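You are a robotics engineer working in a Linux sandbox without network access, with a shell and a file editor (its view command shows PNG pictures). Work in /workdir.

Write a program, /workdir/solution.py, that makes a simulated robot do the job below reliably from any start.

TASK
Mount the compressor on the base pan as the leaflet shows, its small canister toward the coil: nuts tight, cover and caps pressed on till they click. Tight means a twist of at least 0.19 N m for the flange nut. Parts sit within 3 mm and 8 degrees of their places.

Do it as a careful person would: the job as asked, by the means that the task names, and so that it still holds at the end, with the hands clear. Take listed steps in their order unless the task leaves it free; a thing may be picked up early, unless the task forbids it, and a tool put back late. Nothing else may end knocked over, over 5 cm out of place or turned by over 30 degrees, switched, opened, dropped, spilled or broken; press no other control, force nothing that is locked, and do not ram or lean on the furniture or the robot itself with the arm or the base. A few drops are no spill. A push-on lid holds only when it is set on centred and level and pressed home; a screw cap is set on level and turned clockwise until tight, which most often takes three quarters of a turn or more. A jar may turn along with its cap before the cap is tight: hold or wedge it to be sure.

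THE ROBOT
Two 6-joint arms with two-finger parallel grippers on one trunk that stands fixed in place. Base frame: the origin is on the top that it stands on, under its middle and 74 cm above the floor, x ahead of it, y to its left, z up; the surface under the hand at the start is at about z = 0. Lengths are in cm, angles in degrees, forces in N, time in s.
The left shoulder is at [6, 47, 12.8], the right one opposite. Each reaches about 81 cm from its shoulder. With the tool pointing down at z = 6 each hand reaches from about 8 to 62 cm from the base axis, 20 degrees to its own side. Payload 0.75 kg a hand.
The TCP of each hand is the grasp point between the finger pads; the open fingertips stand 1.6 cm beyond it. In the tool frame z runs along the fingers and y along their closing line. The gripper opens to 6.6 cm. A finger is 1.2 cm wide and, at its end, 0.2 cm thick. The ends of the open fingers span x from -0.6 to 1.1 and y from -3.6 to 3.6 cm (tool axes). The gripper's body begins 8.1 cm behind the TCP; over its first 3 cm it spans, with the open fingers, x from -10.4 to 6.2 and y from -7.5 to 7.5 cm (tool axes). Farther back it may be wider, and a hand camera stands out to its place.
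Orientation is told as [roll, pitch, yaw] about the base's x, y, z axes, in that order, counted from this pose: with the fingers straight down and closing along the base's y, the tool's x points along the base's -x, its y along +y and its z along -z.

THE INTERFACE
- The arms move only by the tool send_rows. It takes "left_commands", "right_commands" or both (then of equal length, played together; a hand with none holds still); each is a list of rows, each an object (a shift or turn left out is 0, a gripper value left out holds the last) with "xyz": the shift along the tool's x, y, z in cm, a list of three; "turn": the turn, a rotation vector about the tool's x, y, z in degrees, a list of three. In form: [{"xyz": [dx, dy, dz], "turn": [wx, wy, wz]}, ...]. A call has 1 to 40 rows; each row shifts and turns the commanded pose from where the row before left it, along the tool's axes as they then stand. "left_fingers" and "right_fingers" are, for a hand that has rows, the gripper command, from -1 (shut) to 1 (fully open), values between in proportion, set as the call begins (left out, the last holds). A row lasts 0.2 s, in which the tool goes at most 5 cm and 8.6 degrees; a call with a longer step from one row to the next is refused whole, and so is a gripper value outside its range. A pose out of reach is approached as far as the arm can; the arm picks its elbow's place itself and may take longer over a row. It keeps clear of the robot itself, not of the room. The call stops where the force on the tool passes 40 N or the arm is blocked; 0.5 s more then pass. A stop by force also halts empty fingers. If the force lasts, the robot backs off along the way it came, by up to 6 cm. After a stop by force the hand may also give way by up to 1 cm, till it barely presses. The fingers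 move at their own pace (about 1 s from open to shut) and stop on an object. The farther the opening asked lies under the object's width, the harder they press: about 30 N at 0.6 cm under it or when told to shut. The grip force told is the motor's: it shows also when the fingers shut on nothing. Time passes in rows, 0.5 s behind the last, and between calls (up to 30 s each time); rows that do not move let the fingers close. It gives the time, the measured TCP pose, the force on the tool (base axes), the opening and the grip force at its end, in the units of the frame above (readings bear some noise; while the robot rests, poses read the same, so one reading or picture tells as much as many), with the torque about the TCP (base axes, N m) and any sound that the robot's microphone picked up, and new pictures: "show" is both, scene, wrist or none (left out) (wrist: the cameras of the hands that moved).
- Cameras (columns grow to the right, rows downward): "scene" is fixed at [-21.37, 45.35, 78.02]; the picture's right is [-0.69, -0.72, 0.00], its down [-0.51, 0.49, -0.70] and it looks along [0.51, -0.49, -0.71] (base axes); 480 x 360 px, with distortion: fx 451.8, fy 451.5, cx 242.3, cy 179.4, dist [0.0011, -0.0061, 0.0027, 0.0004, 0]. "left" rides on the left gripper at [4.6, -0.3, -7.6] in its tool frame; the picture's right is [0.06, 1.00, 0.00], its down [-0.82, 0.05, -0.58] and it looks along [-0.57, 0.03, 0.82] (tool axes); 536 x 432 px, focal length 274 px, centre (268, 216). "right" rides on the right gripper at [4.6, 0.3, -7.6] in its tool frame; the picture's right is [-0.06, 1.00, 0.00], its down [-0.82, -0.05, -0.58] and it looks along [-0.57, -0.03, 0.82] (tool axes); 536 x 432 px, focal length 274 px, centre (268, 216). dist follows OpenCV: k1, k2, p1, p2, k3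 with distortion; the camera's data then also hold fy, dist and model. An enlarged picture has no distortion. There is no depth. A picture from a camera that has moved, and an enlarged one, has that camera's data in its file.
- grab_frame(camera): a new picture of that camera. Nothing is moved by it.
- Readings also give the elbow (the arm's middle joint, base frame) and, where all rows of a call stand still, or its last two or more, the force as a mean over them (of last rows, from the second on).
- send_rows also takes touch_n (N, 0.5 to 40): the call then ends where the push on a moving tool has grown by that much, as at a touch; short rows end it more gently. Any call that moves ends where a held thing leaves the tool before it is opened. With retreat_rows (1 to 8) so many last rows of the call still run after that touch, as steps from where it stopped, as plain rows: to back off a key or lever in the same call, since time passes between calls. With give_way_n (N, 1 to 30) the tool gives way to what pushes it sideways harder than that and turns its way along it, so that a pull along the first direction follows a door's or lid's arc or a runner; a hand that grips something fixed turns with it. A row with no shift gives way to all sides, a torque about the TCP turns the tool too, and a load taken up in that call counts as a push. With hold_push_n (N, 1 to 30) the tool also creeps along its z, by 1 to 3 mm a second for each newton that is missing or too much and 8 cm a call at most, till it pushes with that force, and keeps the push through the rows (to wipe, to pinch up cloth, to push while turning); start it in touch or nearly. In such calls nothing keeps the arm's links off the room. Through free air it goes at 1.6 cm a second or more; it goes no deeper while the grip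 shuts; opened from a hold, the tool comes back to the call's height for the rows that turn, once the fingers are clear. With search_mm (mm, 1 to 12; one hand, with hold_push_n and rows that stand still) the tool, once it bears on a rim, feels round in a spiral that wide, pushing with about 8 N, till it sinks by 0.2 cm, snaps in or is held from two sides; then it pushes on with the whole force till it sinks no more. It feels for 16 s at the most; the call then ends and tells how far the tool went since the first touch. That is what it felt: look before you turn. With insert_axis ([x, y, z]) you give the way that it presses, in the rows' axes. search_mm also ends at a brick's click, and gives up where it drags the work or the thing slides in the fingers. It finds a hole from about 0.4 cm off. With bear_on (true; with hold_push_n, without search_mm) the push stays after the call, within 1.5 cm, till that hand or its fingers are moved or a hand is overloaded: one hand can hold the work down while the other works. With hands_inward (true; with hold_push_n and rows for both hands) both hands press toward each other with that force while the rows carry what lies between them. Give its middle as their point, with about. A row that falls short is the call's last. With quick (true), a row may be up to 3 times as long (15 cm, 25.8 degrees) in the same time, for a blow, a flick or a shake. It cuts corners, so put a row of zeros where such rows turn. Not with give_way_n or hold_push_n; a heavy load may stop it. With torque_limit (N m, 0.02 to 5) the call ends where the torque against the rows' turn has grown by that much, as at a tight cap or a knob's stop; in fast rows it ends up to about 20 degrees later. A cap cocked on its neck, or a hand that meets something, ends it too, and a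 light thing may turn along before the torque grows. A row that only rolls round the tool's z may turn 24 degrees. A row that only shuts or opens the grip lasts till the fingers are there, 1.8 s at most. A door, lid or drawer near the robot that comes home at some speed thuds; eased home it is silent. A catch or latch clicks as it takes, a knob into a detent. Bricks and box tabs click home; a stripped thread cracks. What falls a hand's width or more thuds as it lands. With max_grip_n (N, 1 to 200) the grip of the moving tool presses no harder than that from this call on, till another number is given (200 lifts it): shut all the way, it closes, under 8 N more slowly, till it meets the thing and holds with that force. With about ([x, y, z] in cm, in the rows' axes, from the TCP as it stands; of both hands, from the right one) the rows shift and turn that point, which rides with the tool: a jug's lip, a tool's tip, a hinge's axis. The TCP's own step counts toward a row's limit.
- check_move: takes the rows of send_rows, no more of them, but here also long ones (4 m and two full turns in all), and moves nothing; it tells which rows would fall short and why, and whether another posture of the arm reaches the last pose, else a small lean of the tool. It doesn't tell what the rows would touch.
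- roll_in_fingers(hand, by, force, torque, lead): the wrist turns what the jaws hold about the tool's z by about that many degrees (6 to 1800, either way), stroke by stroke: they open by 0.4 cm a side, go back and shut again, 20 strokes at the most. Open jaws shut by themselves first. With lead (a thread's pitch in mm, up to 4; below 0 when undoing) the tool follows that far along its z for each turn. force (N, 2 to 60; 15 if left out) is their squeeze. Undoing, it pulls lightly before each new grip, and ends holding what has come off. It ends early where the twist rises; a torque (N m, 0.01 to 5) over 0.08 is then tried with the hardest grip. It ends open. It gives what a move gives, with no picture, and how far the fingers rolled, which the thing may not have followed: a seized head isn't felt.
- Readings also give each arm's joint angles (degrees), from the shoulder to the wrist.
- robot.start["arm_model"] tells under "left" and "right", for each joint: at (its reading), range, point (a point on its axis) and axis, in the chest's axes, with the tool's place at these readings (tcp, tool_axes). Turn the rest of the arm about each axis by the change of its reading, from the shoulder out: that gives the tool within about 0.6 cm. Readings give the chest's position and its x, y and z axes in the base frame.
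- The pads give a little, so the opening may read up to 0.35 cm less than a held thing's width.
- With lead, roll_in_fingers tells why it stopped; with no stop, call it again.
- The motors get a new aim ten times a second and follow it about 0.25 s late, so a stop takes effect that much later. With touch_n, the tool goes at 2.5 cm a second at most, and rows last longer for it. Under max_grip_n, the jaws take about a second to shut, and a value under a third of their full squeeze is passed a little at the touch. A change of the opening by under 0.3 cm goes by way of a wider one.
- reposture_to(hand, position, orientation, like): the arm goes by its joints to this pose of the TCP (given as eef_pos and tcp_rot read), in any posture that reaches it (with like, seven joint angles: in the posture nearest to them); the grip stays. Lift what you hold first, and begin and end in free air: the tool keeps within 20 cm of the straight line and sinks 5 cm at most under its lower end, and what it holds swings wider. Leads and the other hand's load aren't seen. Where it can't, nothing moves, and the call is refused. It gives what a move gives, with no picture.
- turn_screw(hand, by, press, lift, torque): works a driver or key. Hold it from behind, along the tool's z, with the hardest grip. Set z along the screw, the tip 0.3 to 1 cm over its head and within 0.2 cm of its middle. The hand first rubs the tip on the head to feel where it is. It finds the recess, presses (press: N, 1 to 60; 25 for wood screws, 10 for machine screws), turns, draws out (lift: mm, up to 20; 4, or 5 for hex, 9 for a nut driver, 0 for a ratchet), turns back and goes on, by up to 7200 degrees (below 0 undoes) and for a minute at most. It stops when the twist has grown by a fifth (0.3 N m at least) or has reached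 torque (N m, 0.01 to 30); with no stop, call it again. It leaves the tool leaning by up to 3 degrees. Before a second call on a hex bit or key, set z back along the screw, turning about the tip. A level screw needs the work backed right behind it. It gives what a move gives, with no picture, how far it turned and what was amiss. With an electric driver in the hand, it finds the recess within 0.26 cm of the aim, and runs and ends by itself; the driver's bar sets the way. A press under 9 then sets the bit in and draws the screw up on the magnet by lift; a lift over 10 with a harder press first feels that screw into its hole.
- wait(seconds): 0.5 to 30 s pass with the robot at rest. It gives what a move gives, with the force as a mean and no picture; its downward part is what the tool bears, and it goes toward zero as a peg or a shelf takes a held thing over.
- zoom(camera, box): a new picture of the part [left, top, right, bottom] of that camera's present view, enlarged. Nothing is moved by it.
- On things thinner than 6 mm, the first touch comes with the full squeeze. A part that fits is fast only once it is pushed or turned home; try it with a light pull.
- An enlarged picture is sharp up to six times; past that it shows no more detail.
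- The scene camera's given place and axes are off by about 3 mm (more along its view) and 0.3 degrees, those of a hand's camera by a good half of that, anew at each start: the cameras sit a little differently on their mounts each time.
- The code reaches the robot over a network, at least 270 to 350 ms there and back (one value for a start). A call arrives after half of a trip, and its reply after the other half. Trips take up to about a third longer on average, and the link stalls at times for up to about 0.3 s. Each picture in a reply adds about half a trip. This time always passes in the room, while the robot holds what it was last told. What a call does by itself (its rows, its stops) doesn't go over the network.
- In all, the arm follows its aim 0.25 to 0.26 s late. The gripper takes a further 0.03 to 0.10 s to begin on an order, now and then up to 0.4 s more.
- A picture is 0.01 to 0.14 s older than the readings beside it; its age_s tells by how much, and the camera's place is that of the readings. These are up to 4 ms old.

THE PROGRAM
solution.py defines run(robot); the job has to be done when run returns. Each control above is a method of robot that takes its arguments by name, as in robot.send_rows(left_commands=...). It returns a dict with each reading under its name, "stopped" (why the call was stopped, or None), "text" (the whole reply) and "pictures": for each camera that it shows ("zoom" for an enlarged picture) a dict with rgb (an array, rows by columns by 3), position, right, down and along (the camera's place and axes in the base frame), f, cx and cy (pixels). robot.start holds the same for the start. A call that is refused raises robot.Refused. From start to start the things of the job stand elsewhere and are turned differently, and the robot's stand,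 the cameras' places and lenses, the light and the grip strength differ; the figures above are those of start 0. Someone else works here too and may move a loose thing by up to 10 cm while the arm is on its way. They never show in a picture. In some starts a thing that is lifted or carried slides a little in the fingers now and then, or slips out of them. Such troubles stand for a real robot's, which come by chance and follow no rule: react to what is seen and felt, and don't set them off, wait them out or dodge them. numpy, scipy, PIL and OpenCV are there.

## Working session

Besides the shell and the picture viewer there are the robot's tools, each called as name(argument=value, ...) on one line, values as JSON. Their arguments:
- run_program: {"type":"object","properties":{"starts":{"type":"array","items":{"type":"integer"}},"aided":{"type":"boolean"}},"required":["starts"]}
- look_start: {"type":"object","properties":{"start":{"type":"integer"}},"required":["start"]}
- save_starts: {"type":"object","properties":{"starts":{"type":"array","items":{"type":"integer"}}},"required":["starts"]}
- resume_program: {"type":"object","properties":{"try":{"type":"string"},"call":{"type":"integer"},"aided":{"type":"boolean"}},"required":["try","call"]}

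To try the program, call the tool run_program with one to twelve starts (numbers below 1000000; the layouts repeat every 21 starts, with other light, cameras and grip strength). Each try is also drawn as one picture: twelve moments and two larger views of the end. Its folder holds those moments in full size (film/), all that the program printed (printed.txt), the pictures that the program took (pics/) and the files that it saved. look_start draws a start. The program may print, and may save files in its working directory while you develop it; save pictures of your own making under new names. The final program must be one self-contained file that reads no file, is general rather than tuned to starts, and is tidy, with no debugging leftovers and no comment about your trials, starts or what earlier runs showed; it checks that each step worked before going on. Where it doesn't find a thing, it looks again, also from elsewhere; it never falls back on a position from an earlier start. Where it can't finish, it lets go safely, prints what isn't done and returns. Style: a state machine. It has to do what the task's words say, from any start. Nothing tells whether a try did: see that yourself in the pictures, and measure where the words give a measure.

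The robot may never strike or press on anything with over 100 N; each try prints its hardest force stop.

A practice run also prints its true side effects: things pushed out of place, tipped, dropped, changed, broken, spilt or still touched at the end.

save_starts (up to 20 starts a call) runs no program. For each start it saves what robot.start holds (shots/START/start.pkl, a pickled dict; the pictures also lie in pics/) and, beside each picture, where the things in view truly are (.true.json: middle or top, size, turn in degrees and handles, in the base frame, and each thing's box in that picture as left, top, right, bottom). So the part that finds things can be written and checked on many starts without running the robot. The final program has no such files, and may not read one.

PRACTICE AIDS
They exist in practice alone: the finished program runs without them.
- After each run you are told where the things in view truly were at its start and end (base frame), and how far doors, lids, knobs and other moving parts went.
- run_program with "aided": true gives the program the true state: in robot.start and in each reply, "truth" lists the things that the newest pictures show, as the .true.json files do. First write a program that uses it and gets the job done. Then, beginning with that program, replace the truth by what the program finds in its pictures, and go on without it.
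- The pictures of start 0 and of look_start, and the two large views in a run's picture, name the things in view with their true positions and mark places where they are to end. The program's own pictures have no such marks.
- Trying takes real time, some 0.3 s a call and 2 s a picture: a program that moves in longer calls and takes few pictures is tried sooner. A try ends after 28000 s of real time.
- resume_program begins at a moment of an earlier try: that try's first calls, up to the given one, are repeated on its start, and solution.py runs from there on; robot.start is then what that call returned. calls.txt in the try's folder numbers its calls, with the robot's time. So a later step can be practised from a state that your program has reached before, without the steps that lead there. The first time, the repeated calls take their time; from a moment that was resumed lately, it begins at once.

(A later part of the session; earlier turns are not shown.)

```bash
cd /workdir && cat src/b_fit.py src/c_models.py
```

```text
# ---------------------------------------------------------------- fitting shapes to pictures

class Shape:
    """The edges by which a thing shows in a picture, and the solids that it is made of."""

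    def __init__(self, spacing=0.1):
        self.spacing = spacing
        self.points = self.tangents = self.facings = np.zeros((0, 3))
        self.barrels, self.solids = [], []

    def add(self, points, tangents, facings=0.0):
        self.points, self.tangents = np.r_[self.points, points], np.r_[self.tangents, tangents]
        self.facings = np.r_[self.facings, facings * np.ones_like(points)]
        return self

    def ring(self, radius, z, x=0.0, y=0.0, side=0):
        """A level circle; with a side of 1 or -1 only its near or its far half shows."""
        outward = circle(1.0, count=max(16, int(2 * np.pi * radius / self.spacing)))
        return self.add(radius * outward + (x, y, z), np.cross(UP, outward), side * outward)

    def line(self, start, end, count=0):
        start, way = np.array(start, float), np.subtract(end, start)
        length = np.linalg.norm(way)
        count = count or max(3, int(length / self.spacing))
        return self.add(start + np.outer((np.arange(count) + 1) / (count + 1), way), np.tile(way / length, (count, 1)))

    def loop(self, corners):
        for start, end in zip(corners, np.roll(corners, 1, axis=0)):
            self.line(start, end)
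        return self

    def barrel(self, radius, z0, z1, x=0.0, y=0.0):
        """An upright cylinder that shows by its two sides."""
        self.barrels.append((radius, z0, z1, x, y))
        return self.solid(cylinder(radius, z0, z1, x, y))

    def solid(self, corners):
        self.solids.append(Solid(corners))
        return self

    def edges(self, eye):
        """The points and tangents of the edges that are seen from a place."""
        facing = (self.facings * (eye - self.points)).sum(axis=1) >= 0
        points, tangents = [self.points[facing]], [self.tangents[facing]]
        for radius, z0, z1, x, y in self.barrels:
            heights = np.linspace(z0, z1, max(3, int((z1 - z0) / self.spacing / 2)) + 2)[1:-1]
            distance = apart(eye, (x, y))
            for side in (-1, 1) if distance > radius + 0.12 * abs(eye[2] - z1) else ():
                angle = np.arctan2(eye[1] - y, eye[0] - x) + side * np.arccos(radius / distance)
                points.append([x + radius * np.cos(angle), y + radius * np.sin(angle), 0] + np.outer(heights, UP))
                tangents.append(np.tile(UP, (len(heights), 1)))
        points, tangents = np.concatenate(points), np.concatenate(tangents)
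        seen = np.ones(len(points), bool)
        for solid in self.solids:
            seen &= ~solid.hides(points, eye)
        return points[seen], tangents[seen]


class TurnedShape:
    """A shape at a pose in another frame."""

    def __init__(self, shape, pose):
        self.shape, self.pose, self.spacing = shape, pose, shape.spacing
        self.points, self.solids = apply(pose, shape.points), [solid.at(pose) for solid in shape.solids]

    def edges(self, eye):
        points, tangents = self.shape.edges(apply(inverse(self.pose), eye))
        return apply(self.pose, points), tangents @ self.pose[:3, :3].T


@dataclass
class Stance:
    """How an arm stood when its camera took a picture."""
    arm: "Arm"
    joints: np.ndarray
    load: float

    @property
    def camera(self):
        return self.arm.true_frames(self.joints, self.load)[-1] @ self.arm.mount


class View(Stance):
    """A picture of a hand's camera, with what is known to stand in front of things in it."""

    def __init__(self, picture, arm):
        super().__init__(arm, arm.joints, arm.load)
        self.stance = Stance(arm, self.joints, self.load)
        self.rgb = np.asarray(picture["rgb"], np.float32)
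        self.smooth = cv2.GaussianBlur(self.rgb, (0, 0), 0.8)
        self.f, self.centre = picture["f"], np.array([picture["cx"], picture["cy"]]) - 0.5
        self.clear = np.zeros(self.rgb.shape[:2], np.uint8)
        self.clear[2:-2, 2:-2] = 1
        self.blockers = []

    def project(self, points):
        return self.centre + self.f * points[..., :2] / np.maximum(points[..., 2:], 0.3)

    def on_level(self, pixels, z):
        """Where the rays of some pixels come down to a height."""
        flat, camera = (np.asarray(pixels, float) - self.centre) / self.f, self.camera
        rays = np.concatenate([flat, np.ones_like(flat[..., :1])], axis=-1) @ camera[:3, :3].T
        return camera[:3, 3] + rays * (z - camera[2, 3]) / np.minimum(rays[..., 2:], -1e-3)

    def hide(self, corners):
        """Masks a convex body, given by its corners in the camera's frame."""
        ahead, behind = corners[corners[:, 2] > 0.5], corners[corners[:, 2] <= 0.5][:, None]
        if len(ahead):
            cut = ahead + (behind - ahead) * (0.5 - ahead[:, 2:]) / (behind - ahead)[..., 2:]
            pixels = self.project(np.r_[ahead, cut.reshape(-1, 3)])
            cv2.fillConvexPoly(self.clear, cv2.convexHull(pixels.round().astype(np.int32)), 0)

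    @staticmethod
    def at(image, pixels):
        index = np.rint(pixels).astype(int)
        return image[index[..., 1].clip(0, image.shape[0] - 1), index[..., 0].clip(0, image.shape[1] - 1)]

    def trace(self, shape, pose):
        """A shape's edges at a pose in the camera's frame: points, pixels and normals."""
        points, tangents = shape.edges(inverse(pose)[:3, 3])
        points, tangents = apply(pose, points), tangents @ pose[:3, :3].T
        seen = points[:, 2] > 1
        for solid in self.blockers:
            seen &= ~solid.hides(points, np.zeros(3), 0.06)
        pixels = self.project(points[seen])
        along = self.project(points[seen] + 0.01 * tangents[seen]) - pixels
        return points[seen], pixels, along[:, ::-1] * (1, -1) / (np.linalg.norm(along, axis=1, keepdims=True) + 1e-12)

    def edge_maps(self, cell):
        """How much each pixel looks like an edge, for each of twelve directions."""
        blur = max(0.8, cell / 2)
        image = cv2.GaussianBlur(self.rgb, (0, 0), blur)
        gx, gy = (cv2.Sobel(image, cv2.CV_32F, *axis) * (blur + 0.5) / 8 for axis in ((1, 0), (0, 1)))
        xx, xy, yy = ((a * b).sum(axis=2) for a, b in ((gx, gx), (gx, gy), (gy, gy)))
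        maps = []
        for angle in np.arange(12) * np.pi / 12:
            c, s = np.float32(np.cos(angle)), np.float32(np.sin(angle))
            share = (c * c * xx + 2 * c * s * xy + s * s * yy) / (xx + yy + 1e-3)
            maps.append(np.where(self.clear, share ** 4 * (xx + yy) / (xx + yy + 60), np.float32(0.25)))
        return np.array(maps)

    def variants(self, shape, pose, steps, cell):
        """Those of some nudges of a pose that differ in more than their place in the picture."""
        marks = shape.points[::1 + len(shape.points) // 20]
        ray, poses, looks = apply(pose, marks).mean(axis=0), [], np.full((1, len(marks), 2), np.inf)
        for step in steps:
            variant = nudge(pose, step)
            middle = apply(variant, marks).mean(axis=0)
            variant = frame(ray * (middle @ ray) / (ray @ ray) - middle) @ variant
            look = self.project(apply(variant, marks))
            if np.square(looks - look).mean(axis=(1, 2)).min() > cell ** 2:
                poses, looks = poses + [variant], np.r_[looks, [look]]
        return poses

    def search(self, shape, guesses, covariance, keep):
        """Slides variants of each guess across the picture; gives the best matches, each with its guess."""
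        steps = np.random.default_rng(0).multivariate_normal(np.zeros(6), 1.5 * covariance, 20 + 400 // len(guesses))
        steps[0] = 0
        scatter = self.project(np.array([apply(nudge(guesses[0], step), shape.points.mean(axis=0)) for step in steps]))
        span = np.clip(2.5 * scatter.std(axis=0).max(), 3, 150)
        cell = max(1.0, span / 18)
        ticks = np.arange(-np.ceil(span / cell), np.ceil(span / cell) + 1) * cell
        offsets = np.stack(np.meshgrid(ticks, ticks), axis=-1).reshape(-1, 2)
        maps, found = self.edge_maps(cell), []
        for guess in guesses:
            for pose in self.variants(shape, guess, steps, cell):
                points, pixels, normals = self.trace(shape, pose)
                if len(points) < 8:
                    continue
                some = slice(None, None, 1 + len(points) // 150)
                layer = np.rint(np.arctan2(normals[some, 1], normals[some, 0]) * 12 / np.pi).astype(int) % 12
                index = np.rint(pixels[some] + offsets[:, None]).astype(int)
                scores = maps[layer, index[..., 1].clip(0, maps.shape[1] - 1), index[..., 0].clip(0, maps.shape[2] - 1)]
                scores = scores.mean(axis=1) - 0.03 * (offsets ** 2).sum(axis=1) / span ** 2
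                slide = shift(*offsets[scores.argmax()] * points[:, 2].mean() / self.f)
                found.append((scores.max(), slide @ pose, guess))
        return [match[1:] for match in sorted(found, key=lambda match: -match[0])[:keep]]

    def nearest_edges(self, pixels, normals, reach):
        """How far along its normal each pixel lies from an edge, and how clear that edge is."""
        steps = np.arange(-reach - 2, reach + 3)
        along = normals[:, ::-1] * (1, -1)
        profile = 0
        for side in (-1.5, 0, 1.5):
            grid = (pixels + side * along)[:, None] + steps[:, None] * normals[:, None]
            profile = profile + cv2.remap(self.smooth, grid.astype(np.float32), None, cv2.INTER_LINEAR,
                                          borderMode=cv2.BORDER_REPLICATE) / 3
        slope = np.linalg.norm(profile[:, 2:] - profile[:, :-2], axis=2) / 2
        before, here, after = slope[:, :-2], slope[:, 1:-1], slope[:, 2:]
        merit = (here >= before) * (here > after) * np.sqrt(here) * np.exp(-(steps[2:-2] / reach) ** 2)
        best = np.arange(len(pixels)), merit.argmax(axis=1)
        bend = np.minimum(before[best] - 2 * here[best] + after[best], -1e-6)
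        offsets = steps[2:-2][best[1]] + np.clip((before[best] - after[best]) / (2 * bend), -0.5, 0.5)
        return offsets, (merit[best] > 0) * here[best] ** 2 / (here[best] ** 2 + 9)

    def refine(self, shape, pose, guess, covariance):
        """Draws a pose onto the picture's edges, while its covariance holds it to the guess."""
        firmness = np.linalg.inv(covariance)
        scale = self.f / max(apply(pose, shape.points.mean(axis=0))[2], 3)
        noise = max(0.5, 0.009 * scale)
        for width in (10, 7, 5, 4, 3, 3, 3):
            points, pixels, normals = self.trace(shape, pose)
            shown = self.at(self.clear, pixels) > 0
            if shown.sum() < 8:
                return Fit(self.stance, pose, guess)
            points, pixels, normals = points[shown], pixels[shown], normals[shown]
            offsets, clarity = self.nearest_edges(pixels, normals, int(np.ceil(width * noise)))
            pull = np.c_[normals, -(normals * points[:, :2]).sum(axis=1) / points[:, 2]] * self.f / points[:, 2:]
            slopes = np.c_[pull, np.radians(np.cross(points - pose[:3, 3], pull))]
            worth = min(1.0, 30 / len(points), shape.spacing * scale / 3) / noise ** 2
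            strain, step = firmness @ gap(pose, guess), np.zeros(6)
            for _ in range(5):
                weights = worth * clarity / (1 + ((offsets - slopes @ step) / (0.35 * width * noise)) ** 2) ** 2
                normal, right = slopes.T @ (weights[:, None] * slopes), slopes.T @ (weights * offsets)
                step = np.linalg.solve(normal + firmness, right + strain)
            pose = nudge(pose, step)
        quality = np.mean(clarity * (np.abs(offsets - slopes @ step) < 2 * noise))
        shown = len(points) / max(len(points), len(shape.edges(inverse(pose)[:3, 3])[0]))
        return Fit(self.stance, pose, guess, quality, shown, len(points) * shape.spacing, normal, right - normal @ step)

    def fit(self, shape, guesses, covariance, keep=4):
        """The best fit of a shape near any of some poses in the camera's frame."""
        fits = [self.refine(shape, *match, covariance) for match in self.search(shape, guesses, covariance, keep)]
        best = max(fits, key=Fit.merit, default=Fit(self.stance, guesses[0], guesses[0]))
        beside = [self.refine(shape, frame(step) @ best.pose, best.guess, covariance) for step in circle(0.07, count=5)]
        return best.or_better(max(beside, key=Fit.merit), 0.04)


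@dataclass
class Fit:
    """A shape's pose in a camera's frame, with the normal equations that the edges give for it."""
    stance: Stance
    pose: np.ndarray
    guess: np.ndarray
    quality: float = 0.0
    shown: float = 0.0
    length: float = 0.0
    normal: np.ndarray = None
    right: np.ndarray = None

    def merit(self):
        return self.quality * np.sqrt(self.shown)

    def shows(self, kind):
        return self.quality > kind.least_quality and self.shown > 0.25

    def or_better(self, other, lead):
        return other if other.quality > self.quality + lead else self


# ---------------------------------------------------------------- the things of the job

FEET = [apply(turn(z=angle), (5.8, 0, 0)) for angle in (60, 180, 300)]
STUDS = [foot + (-2, 0, 0) for foot in FEET]
PAN_FLOOR, STUD_TOP, FOOT_THICKNESS, PIPE_TOP = 0.3, 3.2, 0.26, 12.8
SHELL_PIPE, CANISTER_PIPE, THREAD = 1.93, 4.66, 0.7
FINGERTIP = 1.65
PINCH = np.array([0.25, 0.0, FINGERTIP - 0.45])


def pan_shape():
    shape = Shape(0.25).loop(rectangle(-10, 10, -12, 12, 0)).loop(rectangle(-10, 10, -12, 12, 1.4))
    shape.loop(rectangle(-9.71, 9.71, -11.71, 11.71, 1.4)).solid(box(-10, 10, -12, 12, 0, PAN_FLOOR))
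    for wall in ((-10, -9.71, -12, 12), (9.71, 10, -12, 12), (-10, 10, -12, -11.71), (-10, 10, 11.71, 12)):
        shape.solid(box(*wall, 0, 1.4))
    shape.loop(rectangle(7, 9.5, -9.7, 9.7, 7.55)).line((7, -9.7, 0.57), (7, 9.7, 0.57))
    shape.solid(box(7, 9.5, -9.7, 9.7, 0.57, 7.55)).solid(box(7.9, 8.6, -11.2, 11.2, 1, 7))
    for x, y, _ in STUDS:
        shape.barrel(0.395, PAN_FLOOR, 3.0, x, y)
    return shape


def studs_shape(studs):
    shape = Shape(0.05)
    for x, y, _ in studs:
        shape.ring(0.305, STUD_TOP, x, y).ring(0.395, 3.0, x, y).barrel(0.395, PAN_FLOOR, 3.0, x, y)
    return shape


def pipes_shape():
    """The top of the compressor's shell, with both pipes."""
    shape = Shape(0.1).barrel(2.77, 7.7, 8.87).ring(2.77, 8.87)
    shape.spacing = 0.05
    for x, radius in ((SHELL_PIPE, 0.39), (CANISTER_PIPE, 0.485)):
        shape.ring(radius - 0.15, PIPE_TOP, x).barrel(radius, 9.4, PIPE_TOP - 0.15, x)
    shape.spacing = 0.1
    return shape


def crown_shape():
    """The compressor's top with its terminal block."""
    shape = pipes_shape().loop(rectangle(-1.71, 0.5, -2.05, 2.05, 9.77)).solid(box(-1.71, 0.5, -2.05, 2.05, 8.9, 9.77))
    shape.ring(0.97, 10.09, -0.6, 0.9).ring(0.69, 10.0, -0.6, -1.15)
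    return shape.solid(cylinder(0.4, 10.3, 10.9, -0.6, -1.15, 6))


def compressor_shape():
    shape = crown_shape().ring(2.83, FOOT_THICKNESS).barrel(2.71, 0.5, 7.4).barrel(1.36, 4, 8.3, CANISTER_PIPE)
    for x, y, _ in FEET:
        leg = turn(z=bearing((x, y)))
        shape.ring(0.5, FOOT_THICKNESS, x, y).ring(1.28, FOOT_THICKNESS, x, y)
        shape.solid(cylinder(1.28, 0, FOOT_THICKNESS, x, y))
        shape.solid(apply(leg, box(0, 4.95, -0.85, 0.85, 0, FOOT_THICKNESS + 0.05)))
        for side in (-0.9, 0.9):
            shape.line(*apply(leg, [(2.9, side, FOOT_THICKNESS), (4.7, side, FOOT_THICKNESS)]))
    return shape


def rack_shape():
    shape = Shape(0.2).loop(rectangle(-1.8, 1.8, -7.5, 7.5, 0.8)).solid(box(-1.8, 1.8, -7.5, 7.5, 0, 0.8))
    for y in (-5, 0, 5):
        shape.ring(0.35, 1.45, 0, y).solid(cylinder(0.35, 0.8, 1.45, 0, y))
    for y in (-7.5, 7.5) * 3:  # the short ends weigh as much as the long sides
        shape.line((-1.8, y, 0.8), (1.8, y, 0.8))
    return shape


def leaflet_shape():
    sheet = np.array([(0, -21, 0.1), (0, 21, 0.1), (14.7, 21, 26.5), (14.7, -21, 26.5)])
    return Shape(0.5).loop(sheet).solid(np.r_[sheet, rectangle(0, 19.3, -21, 21, 0)])


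def driver_shape():
    """The nut driver in its stand."""
    shape = Shape(0.2).ring(3.05, 0, side=1).ring(2.97, 0.55).solid(cylinder(2.97, 0, 0.55))
    shape.ring(1.35, 5.8).barrel(1.35, 0.55, 5.8).barrel(0.87, 5.8, 10.3)
    return shape.ring(1.18, 17.9).barrel(1.5, 11, 17).solid(cylinder(1.18, 10.3, 17.9))


def drum_shape(radius, foot, shoulder):
    """A cylinder's outline."""
    return Shape(0.05).ring(radius, foot, side=1).barrel(radius, foot, shoulder).ring(radius, shoulder, side=-1)


def can_shape(radius, height):
    """A cylinder's edges, as seen from any side."""
    return Shape(0.05).ring(radius, 0).barrel(radius, 0, height).ring(radius, height)


def nut_shape():
    edge, top = circle(0.762, 0.92, count=6), circle(0.693, 1.0, count=6)
    shape = Shape(0.05).ring(0.892, 0.11).ring(0.851, 0.15).loop(edge).loop(top).ring(0.47, 1.0)
    return shape.solid(np.r_[edge * (1, 1, 0), edge, top]).solid(cylinder(0.872, 0, 0.13))


def cover_shape():
    bottom, top = rectangle(-1.48, 1.48, -2.42, 2.42, 0), rectangle(-1.48, 1.48, -2.42, 2.42, 2.34)
    shape = Shape(0.1).loop(bottom).loop(top).solid(np.r_[bottom, top])
    for start, end in zip(bottom, top):
        shape.line(start, end, 7)
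    return shape


def fingers_shape(width):
    shape = Shape(0.05)
    for side in (-1, 1):
        def place(x, y, z):
            return x, side * (width / 2 + 0.02 + y), z

        shape.line(place(-0.226, 0, FINGERTIP), place(0.729, 0, FINGERTIP))
        shape.line(place(-0.226, 0, FINGERTIP), place(-1.274, 0.269, -1.5))
        shape.line(place(0.729, 0.33, FINGERTIP), place(1.285, 1.4, -1))
    return shape


def finger_corners(width):
    """The corners of the convex pieces of both fingers, in the tool's frame."""
    tip, knuckle = rectangle(-0.25, 0.76, 0, 0.36, FINGERTIP), rectangle(-1.85, 1.8, 0.3, 2.3, -3)
    root, slide = rectangle(-2.9, 2.7, 0.55, 2.7, -4.7), rectangle(-2.9, 2.7, 0.55, 2.7, -7)
    return [piece * (1, side, 1) + (0, side * width / 2, 0)
            for piece in (np.r_[tip, knuckle], np.r_[knuckle, root, slide]) for side in (-1, 1)]


@dataclass(eq=False)
class Kind:
    """A kind of thing. Its frame has its origin under its middle, and the fingers' tips hold it so high over that."""
    name: str
    shape: Shape
    colour: str
    width: float
    height: float
    hold: float = 0.0
    period: float = 0.0
    load: float = 0.0
    least_quality: float = 0.5
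    fallen: bool = False

    def tilted(self, angle):
        """The pose in which it touches a floor when it is tilted about its y axis."""
        pose = turn(y=angle) @ shift(z=-self.height / 2)
        return shift(z=-min(apply(pose, solid.corners)[:, 2].min() for solid in self.shape.solids)) @ pose

    def ways_up(self, shape, *angles):
        """A kind for each tilt with which this thing can come to rest, from a shape that shows all its sides."""
        kinds = []
        for angle in angles:
            turned = TurnedShape(shape, self.tilted(angle))
            height = turned.points[:, 2].max()
            kinds.append(replace(self, shape=turned, height=height, hold=max(0.25, height / 2 - 0.6),
                                 period=360 if angle % 180 else self.period, fallen=angle > 0))
        return kinds


GROMMET = Kind("grommet", drum_shape(1.187, 0.1, 1.52).ring(1.12, 1.6, side=1).ring(0.51, 1.6), "dark", 2.37, 1.6, 0.5)
NUT = Kind("flange nut", nut_shape(), "brass", 1.4, 1.0, 0.5, 60, least_quality=0.4)
PROTECTOR = Kind("overload protector", drum_shape(0.742, 0.1, 1.3), "pale", 1.47, 1.4, 0.58)
BLUE_CAP = Kind("blue cap", drum_shape(0.81, 0, 1.39).ring(0.71, 1.49, side=1), "blue", 1.62, 1.5, 0.5)
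RED_CAP = Kind("red cap", drum_shape(0.71, 0, 1.39).ring(0.61, 1.49, side=1), "red", 1.42, 1.5, 0.5)
COVER = Kind("terminal cover", cover_shape(), "grey", 4.85, 2.4, 1.0, 180)
COMPRESSOR = Kind("compressor", compressor_shape(), "dim", 5.6, PIPE_TOP, 6.3, 360, load=4.0, least_quality=0.43)
PAN = Kind("base pan", pan_shape(), "grey", 24, 7.8, period=360)
RACK = Kind("nut rack", rack_shape(), "pale", 15, 1.45, least_quality=0.45)
DRIVER = Kind("nut driver", driver_shape(), "yellow", 3, 17.9, least_quality=0.45)
LEAFLET = Kind("leaflet", leaflet_shape(), "pale", 42, 26.5)
WAYS_UP = {GROMMET: GROMMET.ways_up(can_shape(1.17, 1.65).ring(0.51, 0).ring(0.51, 1.65), 0, 90),
           NUT: NUT.ways_up(nut_shape().ring(0.892, 0).ring(0.47, 0), 0, 100, 180),
           PROTECTOR: PROTECTOR.ways_up(can_shape(0.735, 1.37).ring(0.745, 0.4), 0, 90, 180),
           BLUE_CAP: BLUE_CAP.ways_up(can_shape(0.81, 1.43).ring(0.605, 0), 0, 90, 180),
           RED_CAP: RED_CAP.ways_up(can_shape(0.71, 1.43).ring(0.505, 0), 0, 90, 180),
           COVER: COVER.ways_up(cover_shape().loop(rectangle(-1.2, 1.2, -2.14, 2.14, 0)), 0, 90, 180)}


@dataclass(eq=False)
class Seat:
    """Where a part belongs, in its host's frame. It first meets the host at the mouth's height above that."""
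    kind: Kind
    host: Kind
    pose: np.ndarray
    mouth: float = 0.0
    landmark: Shape = None
    threaded: bool = False
    clicks: bool = False


SEATS = [*(Seat(GROMMET, PAN, frame(stud + 0.45 * UP), 2.75, studs_shape([stud])) for stud in STUDS),
         Seat(COMPRESSOR, PAN, shift(-2, 0, 2.05), 1.15, studs_shape(STUDS)),
         *(Seat(NUT, PAN, frame(stud + 2.31 * UP), 1.15, studs_shape([stud]), threaded=True) for stud in STUDS),
         Seat(PROTECTOR, COMPRESSOR, shift(-0.6, 0.9, 9.7), 0.42, crown_shape()),
         Seat(COVER, COMPRESSOR, shift(-0.6, 0, 9.25), 1.5, crown_shape(), clicks=True),
         Seat(BLUE_CAP, COMPRESSOR, shift(CANISTER_PIPE, 0, 11.7), 1.1, pipes_shape(), clicks=True),
         Seat(RED_CAP, COMPRESSOR, shift(SHELL_PIPE, 0, 11.7), 1.1, pipes_shape(), clicks=True)]
```

```bash
cd /workdir && cat src/d_arm.py src/e_estimate.py
```

```text
# ---------------------------------------------------------------- the arms

SHOULDERS = {"left": np.array([6.0, 47.0, 12.76]), "right": np.array([6.0, -47.0, 12.76])}
LINKS = ((0, 0, 0), (0, 0, 0), (6, 0, 30), (0, 0, 30), (0, 0, 0), (0, 0, 0))
JOINT_AXES = (2, 1, 1, 2, 1, 2)
HAND_LENGTH, WIDEST = 19.94, 6.6
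STIFFNESS = np.radians([43, 265, 227, 78, 37, 10.4])  # N m for each degree that a joint's command leads
JOINT_RANGE = np.array([[-170, -100, 26, -120, 12, -171], [170, 68, 155, 120, 124, 171]])
# What may be amiss with an arm: its joints' zeros, its stand, its hand, its sag and its sag under a load.
ERROR_SPREAD = np.r_[1.2, 0.6, 0.6, 3.5, 2.5, 3.5, 0.7, 0.7, 0.4, 0.15, 0.15, 0.01,
                     0.06, 0.06, 0.1, 0.2, 0.2, 0.01, 0.2, 0.2, 0.3, 0.08, 0.08, 0.13]


def joint_frames(joints):
    """The frames of the six joints and of the tool, counted from the shoulder."""
    frames = [np.eye(4)]
    for link, axis, angle in zip(LINKS, JOINT_AXES, joints):
        frames.append(frames[-1] @ frame(link, rotation(np.eye(3)[axis] * angle)))
    return frames[1:] + [frames[-1] @ shift(z=HAND_LENGTH)]


def joints_at(tool):
    """The joint angles for a tool pose counted from the shoulder; beyond reach the arm points to it."""
    wrist = tool[:3, 3] - HAND_LENGTH * tool[:3, 2]
    upper, lower, crank = np.linalg.norm(LINKS[2]), LINKS[3][2], np.arctan2(LINKS[2][0], LINKS[2][2])
    bend = np.arccos(np.clip((wrist @ wrist - upper ** 2 - lower ** 2) / (2 * upper * lower), -1, 0.985))
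    stoop = np.arctan2(np.hypot(*wrist[:2]), wrist[2]) - np.arctan2(lower * np.sin(bend), upper + lower * np.cos(bend))
    hand = (rotation((0, 0, bearing(wrist))) @ rotation((0, np.degrees(stoop + bend), 0))).T @ tool[:3, :3]
    return np.degrees([np.arctan2(wrist[1], wrist[0]), stoop - crank, bend + crank, np.arctan2(hand[1, 2], hand[0, 2]),
                       np.arccos(np.clip(hand[2, 2], -1, 1)), np.arctan2(hand[2, 1], -hand[2, 0])])


def sag_at(joints, load):
    """How far each joint hangs beyond its command under the arm's weight and a load."""
    frames = joint_frames(joints)
    levers = np.diff([frames[index][:3, 3] @ frames[0][:3, 0] for index in (1, 2, 3, 6)]) / 30
    sag = np.zeros(6)
    sag[[1, 2, 4]] = np.array([[0.85, 0.71, 0.33], [0, 0.47, 0.07], [0, 0, 0.57]]) @ levers
    sag[[1, 2, 4]] += 0.3 * load * np.cumsum(levers[::-1])[::-1] / STIFFNESS[[1, 2, 4]]
    return sag


def play_at(joints, load):
    """How far each joint's command must lead before friction lets the joint move."""
    return np.array([0.29, 0.055 + 0.57 * sag_at(joints, load)[1], 0.57, 0.12, 0.14, 0.3])


def rows_through(poses):
    """Rows that lead from the first pose through the others, in the figures that the robot keeps."""
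    rows, reached = [], poses[0]
    for pose in poses[1:]:
        step = step_of(inverse(reached) @ pose)
        rows.append({"xyz": step[:3].round(2).tolist(), "turn": step[3:].round(1).tolist()})
        reached = reached @ small_pose(rows[-1]["xyz"] + rows[-1]["turn"])
    return rows


def poses_along(start, end, pace):
    """The tool's poses after each row of an even move of the joints."""
    for count in itertools.count(1):
        poses = [joint_frames(joints)[-1] for joints in np.linspace(start, end, count + 1)]
        steps = np.array([step_of(inverse(before) @ after) for before, after in zip(poses, poses[1:])])
        if (np.linalg.norm(steps.reshape(-1, 2, 3), axis=2) < (pace, 8.2)).all():
            return poses[1:]


class Arm:
    """One arm: its readings, its errors as far as they are known, and the slack that friction leaves."""

    def __init__(self, robot, hand):
        self.robot, self.hand, self.shoulder = robot, hand, SHOULDERS[hand]
        self.errors = np.zeros(len(ERROR_SPREAD))
        self.lead = self.slack = self.bias = np.zeros(6)
        self.load, self.held, self.clicked = 0.0, None, False
        self.read(robot.start)
        self.read_mount()

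    def read(self, reply):
        roll, pitch, yaw = reply[f"{self.hand}_tcp_rot"]
        place = np.array(reply[f"{self.hand}_eef_pos"]) - self.shoulder
        self.joints = joints_at(nudge(upright(place, yaw) @ turn(y=pitch) @ turn(x=roll) @ turn(y=180), self.bias))
        self.width, self.reply = reply[f"{self.hand}_gripper_width"], reply
        for sound in re.findall(r"\b(snap|click|pop)\b", reply["text"].partition("heard:")[2].partition("\n")[0]):
            self.clicked = sound != "pop"

    def read_mount(self):
        """Takes the camera's place on the hand, as the robot tells it, from the last reply."""
        picture = self.reply["pictures"][self.hand]
        self.lens = picture["f"], np.array([picture["cx"], picture["cy"]]), np.array(picture["rgb"].shape[1::-1])
        self.told_mount = inverse(frame(self.shoulder) @ joint_frames(self.joints)[-1]) @ camera_of(picture)
        self.mount = self.told_mount

    @property
    def holds(self):
        return self.held is not None and self.width > 0.5 * self.held.kind.width

    @property
    def twist(self):
        """The torque against a clockwise turn, in N m, with the joints' friction in it."""
        return self.reply[f"{self.hand}_torque"][2]

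    @property
    def resisted(self):
        return "torque" in str(self.reply["stopped"])

    def held_solids(self):
        return self.held.kind.shape.solids if self.held else []

    def rest(self):
        self.read(self.robot.wait(seconds=0.5))
        return self

    def picture(self, window=None):
        """A picture taken at rest. From here on the readings are made to agree with the place that it gives."""
        self.rest()
        if window is None:
            picture = self.robot.grab_frame(camera=self.hand)["pictures"][self.hand]
        else:
            picture = self.robot.zoom(camera=self.hand, box=window)["pictures"]["zoom"]
        tool = frame(-self.shoulder) @ camera_of(picture) @ inverse(self.told_mount)
        self.bias, self.joints = self.bias + gap(joint_frames(self.joints)[-1], tool), joints_at(tool)
        return picture

    @staticmethod
    def bending(joints, load):
        """How far each joint gives way for a unit of each of the six errors of sag."""
        levers = np.sin(np.radians(np.cumsum(joints[[1, 2, 4]]) + (11, 0, 0)))
        own, borne = np.cumsum((levers * (1, 0.5, 0.15))[::-1])[::-1], np.cumsum(levers[::-1])[::-1] * load
        bending = np.zeros((6, 6))
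        bending[[1, 2, 4]] = np.c_[np.diag(own), np.diag(borne)]
        return bending

    def true_frames(self, joints, load):
        stand = frame(self.shoulder) @ small_pose(self.errors[6:12])
        frames = joint_frames(joints + self.errors[:6] + self.bending(joints, load) @ self.errors[18:])
        return [stand @ pose for pose in frames[:-1] + [frames[-1] @ small_pose(self.errors[12:18])]]

    def slopes(self, joints, load, point):
        """How each error nudges a frame at a point that rides with the hand."""
        frames = self.true_frames(joints, load)

        def about(pose):
            axes = pose[:3, :3]
            return np.block([[axes, np.radians(np.cross(axes.T, point - pose[:3, 3]).T)], [np.zeros((3, 3)), axes]])

        by_joint = np.array([about(pose)[:, 3 + axis] for pose, axis in zip(frames, JOINT_AXES)]).T
        return np.c_[by_joint, about(frame(self.shoulder)), about(frames[-1]), by_joint @ self.bending(joints, load)]

    @property
    def tool(self):
        return self.true_frames(self.joints, self.load)[-1]

    def joints_for(self, tool):
        """The readings at which the tool truly has a pose."""
        stand = frame(self.shoulder) @ small_pose(self.errors[6:12])
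        joints = joints_at(inverse(stand) @ tool @ inverse(small_pose(self.errors[12:18]))) - self.errors[:6]
        return joints - self.bending(joints, self.load) @ self.errors[18:]

    def posture(self, tool, lean=0):
        """The joint angles for a tool pose that leans outward, and the more so where it would be out of reach."""
        axis = np.cross(tool[:3, 3] - self.shoulder, UP) / apart(tool[:3, 3], self.shoulder)
        for angle in range(lean, lean + 46):
            joints = self.joints_for(nudge(tool, np.r_[ORIGIN, angle * axis]))
            if joints[2] > JOINT_RANGE[0, 2] and joints[4] < JOINT_RANGE[1, 4]:
                break
        return np.clip(joints, *JOINT_RANGE)

    def line(self, start, end):
        """The joint angles along a straight line."""
        step = step_of(inverse(start) @ end)
        count = 1 + int(max(np.linalg.norm(step[:3]) / 1.5, np.linalg.norm(step[3:]) / 7))
        return [self.joints_for(start @ small_pose(step * share)) for share in np.linspace(0, 1, count + 1)[1:]]

    @property
    def play(self):
        return play_at(self.joints, self.load)

    @property
    def command(self):
        """The joint angles that the motors are taken to aim at."""
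        return self.joints - sag_at(self.joints, self.load) + self.slack

    def send(self, poses, slack=None, width=None, **options):
        """Leads the command through poses; tells whether all rows ran. The slack is that foreseen for their end."""
        if width is not None:
            options[f"{self.hand}_fingers"] = float(np.clip(2 * width / WIDEST - 1, -1, 1))
        rows = rows_through([joint_frames(self.command)[-1]] + poses)
        for first in range(0, len(rows), 40):
            self.read(self.robot.send_rows(**{f"{self.hand}_commands": rows[first:first + 40]}, **options))
            if self.reply["stopped"] or "out of reach" in self.reply["text"]:
                self.lead = self.slack = np.zeros(6)
                return False
        ahead = joints_at(poses[-1]) + sag_at(self.joints, self.load) - self.joints
        self.lead, self.slack = self.lead - self.slack + ahead, np.clip(ahead, -self.play, self.play)
        if slack is not None:
            self.slack = np.where(np.abs(slack) > 0.9 * self.play, slack, self.slack)
        return True

    def follow(self, path, pace=3.0, **options):
        """Goes through joint angles at up to so many cm a row."""
        poses, command, slack, play = [], self.command, self.slack, play_at(path[-1], self.load)
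        for before, after in zip([self.joints] + path, path):
            slack = np.clip(slack + 10 * (after - before), -play, play)
            start, command = command, after - sag_at(after, self.load) + slack
            poses += poses_along(start, command, pace)
        return self.send(poses, slack, **options)

    def glide(self, way, **options):
        """Shifts the tool without turning it, with the further shift that takes up the joints' play."""
        start, command = joint_frames(self.joints)[-1][:3, 3], joint_frames(self.command)[-1]
        poses, joints, play = [], self.joints, self.play
        for goal in np.linspace(start, start + way, 2 + int(np.linalg.norm(way) / 0.35))[1:]:
            for _ in range(20):
                aim = joints_at(command) + sag_at(joints, self.load)
                reached = np.clip(joints, aim - play, aim + play)
                command = frame(0.6 * (goal - joint_frames(reached)[-1][:3, 3])) @ command
            poses, joints = poses + [command], reached
        return self.send(poses, aim - joints, **options)

    def lower(self, point, place, step=0.25, leeway=0.0):
        """Steers a point of the tool's frame down to a place; gives how far above it the point is held up."""
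        self.lead, way, lag = self.slack, place - apply(self.tool, point), 0.0
        while way[2] < -0.05 and lag < 0.2 + step / 2:
            aside = np.hypot(*way[:2]) + 1e-9
            gain = 0 if lag > 0.12 else np.interp(aside - leeway, (0, 0.1, 0.4), (0, 0.045, 0.3)) / aside
            down, height = np.clip(-way[2], min(step, 0.15), step), -way[2]
            moved = self.glide(way * (gain, gain, 0) - down * UP)
            way = place - apply(self.tool, point)
            lag = max(0, lag + 0.7 * down - height - way[2]) if moved else np.inf
        return -way[2]

    def bring(self, point, place):
        return self.glide(place - apply(self.tool, point))

    def rise(self, height):
        tool, lifts = self.tool, np.arange(0.25, height + 0.1, 0.25)
        return self.follow([self.posture(shift(z=lift) @ tool) for lift in lifts])

    def spin(self, axle, angle, **options):
        """Slowly turns the hand about the z axis of a pose in the tool's frame, and keeps up any push."""
        command, angles = joint_frames(self.command)[-1], np.linspace(0, angle, 1 + round(abs(angle) / 1.5))[1:]
        return self.send([command @ axle @ turn(z=angle) @ inverse(axle) for angle in angles], **options)

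    def open(self, width, **options):
        self.send([joint_frames(self.command)[-1]] * 2, width=width, **options)

    def let_go(self, width):
        self.open(width)
        if self.held:
            self.held.grip, self.held, self.load = None, None, 0.0

    def set_lead(self, lead, rows=3):
        commands = self.command + np.linspace(0, lead - self.lead, rows + 1)[1:]
        done = self.send([joint_frames(command)[-1] for command in commands])
        self.slack = np.clip(self.lead, -self.play, self.play)
        return done

    def push(self, point, force):
        """Strains the joints just so that a point of the tool's frame pushes with a force."""
        torques = np.degrees(force @ self.slopes(self.joints, self.load, apply(self.tool, point))[:3, :6]) / 100
        return self.set_lead(torques / STIFFNESS + np.tanh(torques / 0.5) * self.play)

    def relax(self):
        return self.set_lead(np.zeros(6))


# ---------------------------------------------------------------- calibration

@dataclass(eq=False)
class Mark:
    """A thing for as long as it stays in one place. Its spread tells how far it may be from where it was expected."""
    pose: np.ndarray
    spread: tuple
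    latest: Fit = None

    def __post_init__(self):
        self.expected = self.pose

    @property
    def seen(self):
        """The pose as the latest picture gives it, which is the most exact one near that picture's posture."""
        return self.pose if self.latest is None else self.latest.stance.camera @ self.latest.pose


class Calibration:
    """Finds the arms' errors and the marks' poses together, from all the fits so far."""

    def __init__(self, arms):
        self.arms, self.sightings, self.slots, self.size = arms, [], {}, 0
        for arm in arms:
            self.enter(arm, len(ERROR_SPREAD))
        self.solve()

    def enter(self, unknown, count):
        self.slots[unknown] = np.arange(self.size, self.size + count)
        self.size += count

    @staticmethod
    def wobble(pose):
        """The covariance of what the arms' errors leave unexplained of a pose in a camera's frame."""
        return np.diag(np.repeat([0.035 + 0.0015 * np.linalg.norm(pose[:3, 3]), 0.15], 3) ** 2)

    @staticmethod
    def slopes(stance, mark):
        by_arm = stance.arm.slopes(stance.joints, stance.load, mark.pose[:3, 3])
        return twice(stance.camera).T @ np.c_[-by_arm, np.eye(6)]

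    def predict(self, view, mark):
        """A mark's pose in a view's camera, and its covariance."""
        if mark in self.slots:
            index = np.r_[self.slots[view.arm], self.slots[mark]]
            known = self.covariance[np.ix_(index, index)]
        else:
            index = self.slots[view.arm]
            known = block_diag(self.covariance[np.ix_(index, index)], np.diag(np.square(mark.spread)))
        pose, slopes = inverse(view.camera) @ mark.pose, self.slopes(view, mark)
        return pose, slopes @ known @ slopes.T + self.wobble(pose)

    def add(self, mark, fit):
        if mark not in self.slots:
            self.enter(mark, 6)
        covariance = np.linalg.inv(fit.normal + np.diag(np.repeat([0.1, 1e-3], 3)))
        weight = np.linalg.inv(covariance + self.wobble(fit.pose))
        self.sightings.append((mark, fit, covariance @ fit.right, weight))
        mark.latest = fit
        self.solve()

    def solve(self):
        marks = [unknown for unknown in self.slots if unknown not in self.arms]
        for doubt in (0, 0.1, 0.1):
            firmness = np.concatenate([ERROR_SPREAD] * len(self.arms) + [mark.spread for mark in marks]) ** -2.0
            strain = [-arm.errors for arm in self.arms] + [gap(mark.pose, mark.expected) for mark in marks]
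            normal, right = np.diag(firmness), firmness * np.concatenate(strain)
            for mark, fit, offset, weight in self.sightings:
                miss = gap(inverse(fit.stance.camera) @ mark.pose, fit.pose) + offset
                slopes, index = self.slopes(fit.stance, mark), np.r_[self.slots[fit.stance.arm], self.slots[mark]]
                weight = weight / (1 + doubt * miss @ weight @ miss)
                normal[np.ix_(index, index)] += slopes.T @ weight @ slopes
                right[index] += slopes.T @ weight @ miss
            self.covariance = np.linalg.inv(normal)
            step = self.covariance @ right
            for arm in self.arms:
                arm.errors = arm.errors + step[self.slots[arm]]
            for mark in marks:
                mark.pose = nudge(mark.pose, step[self.slots[mark]])
```

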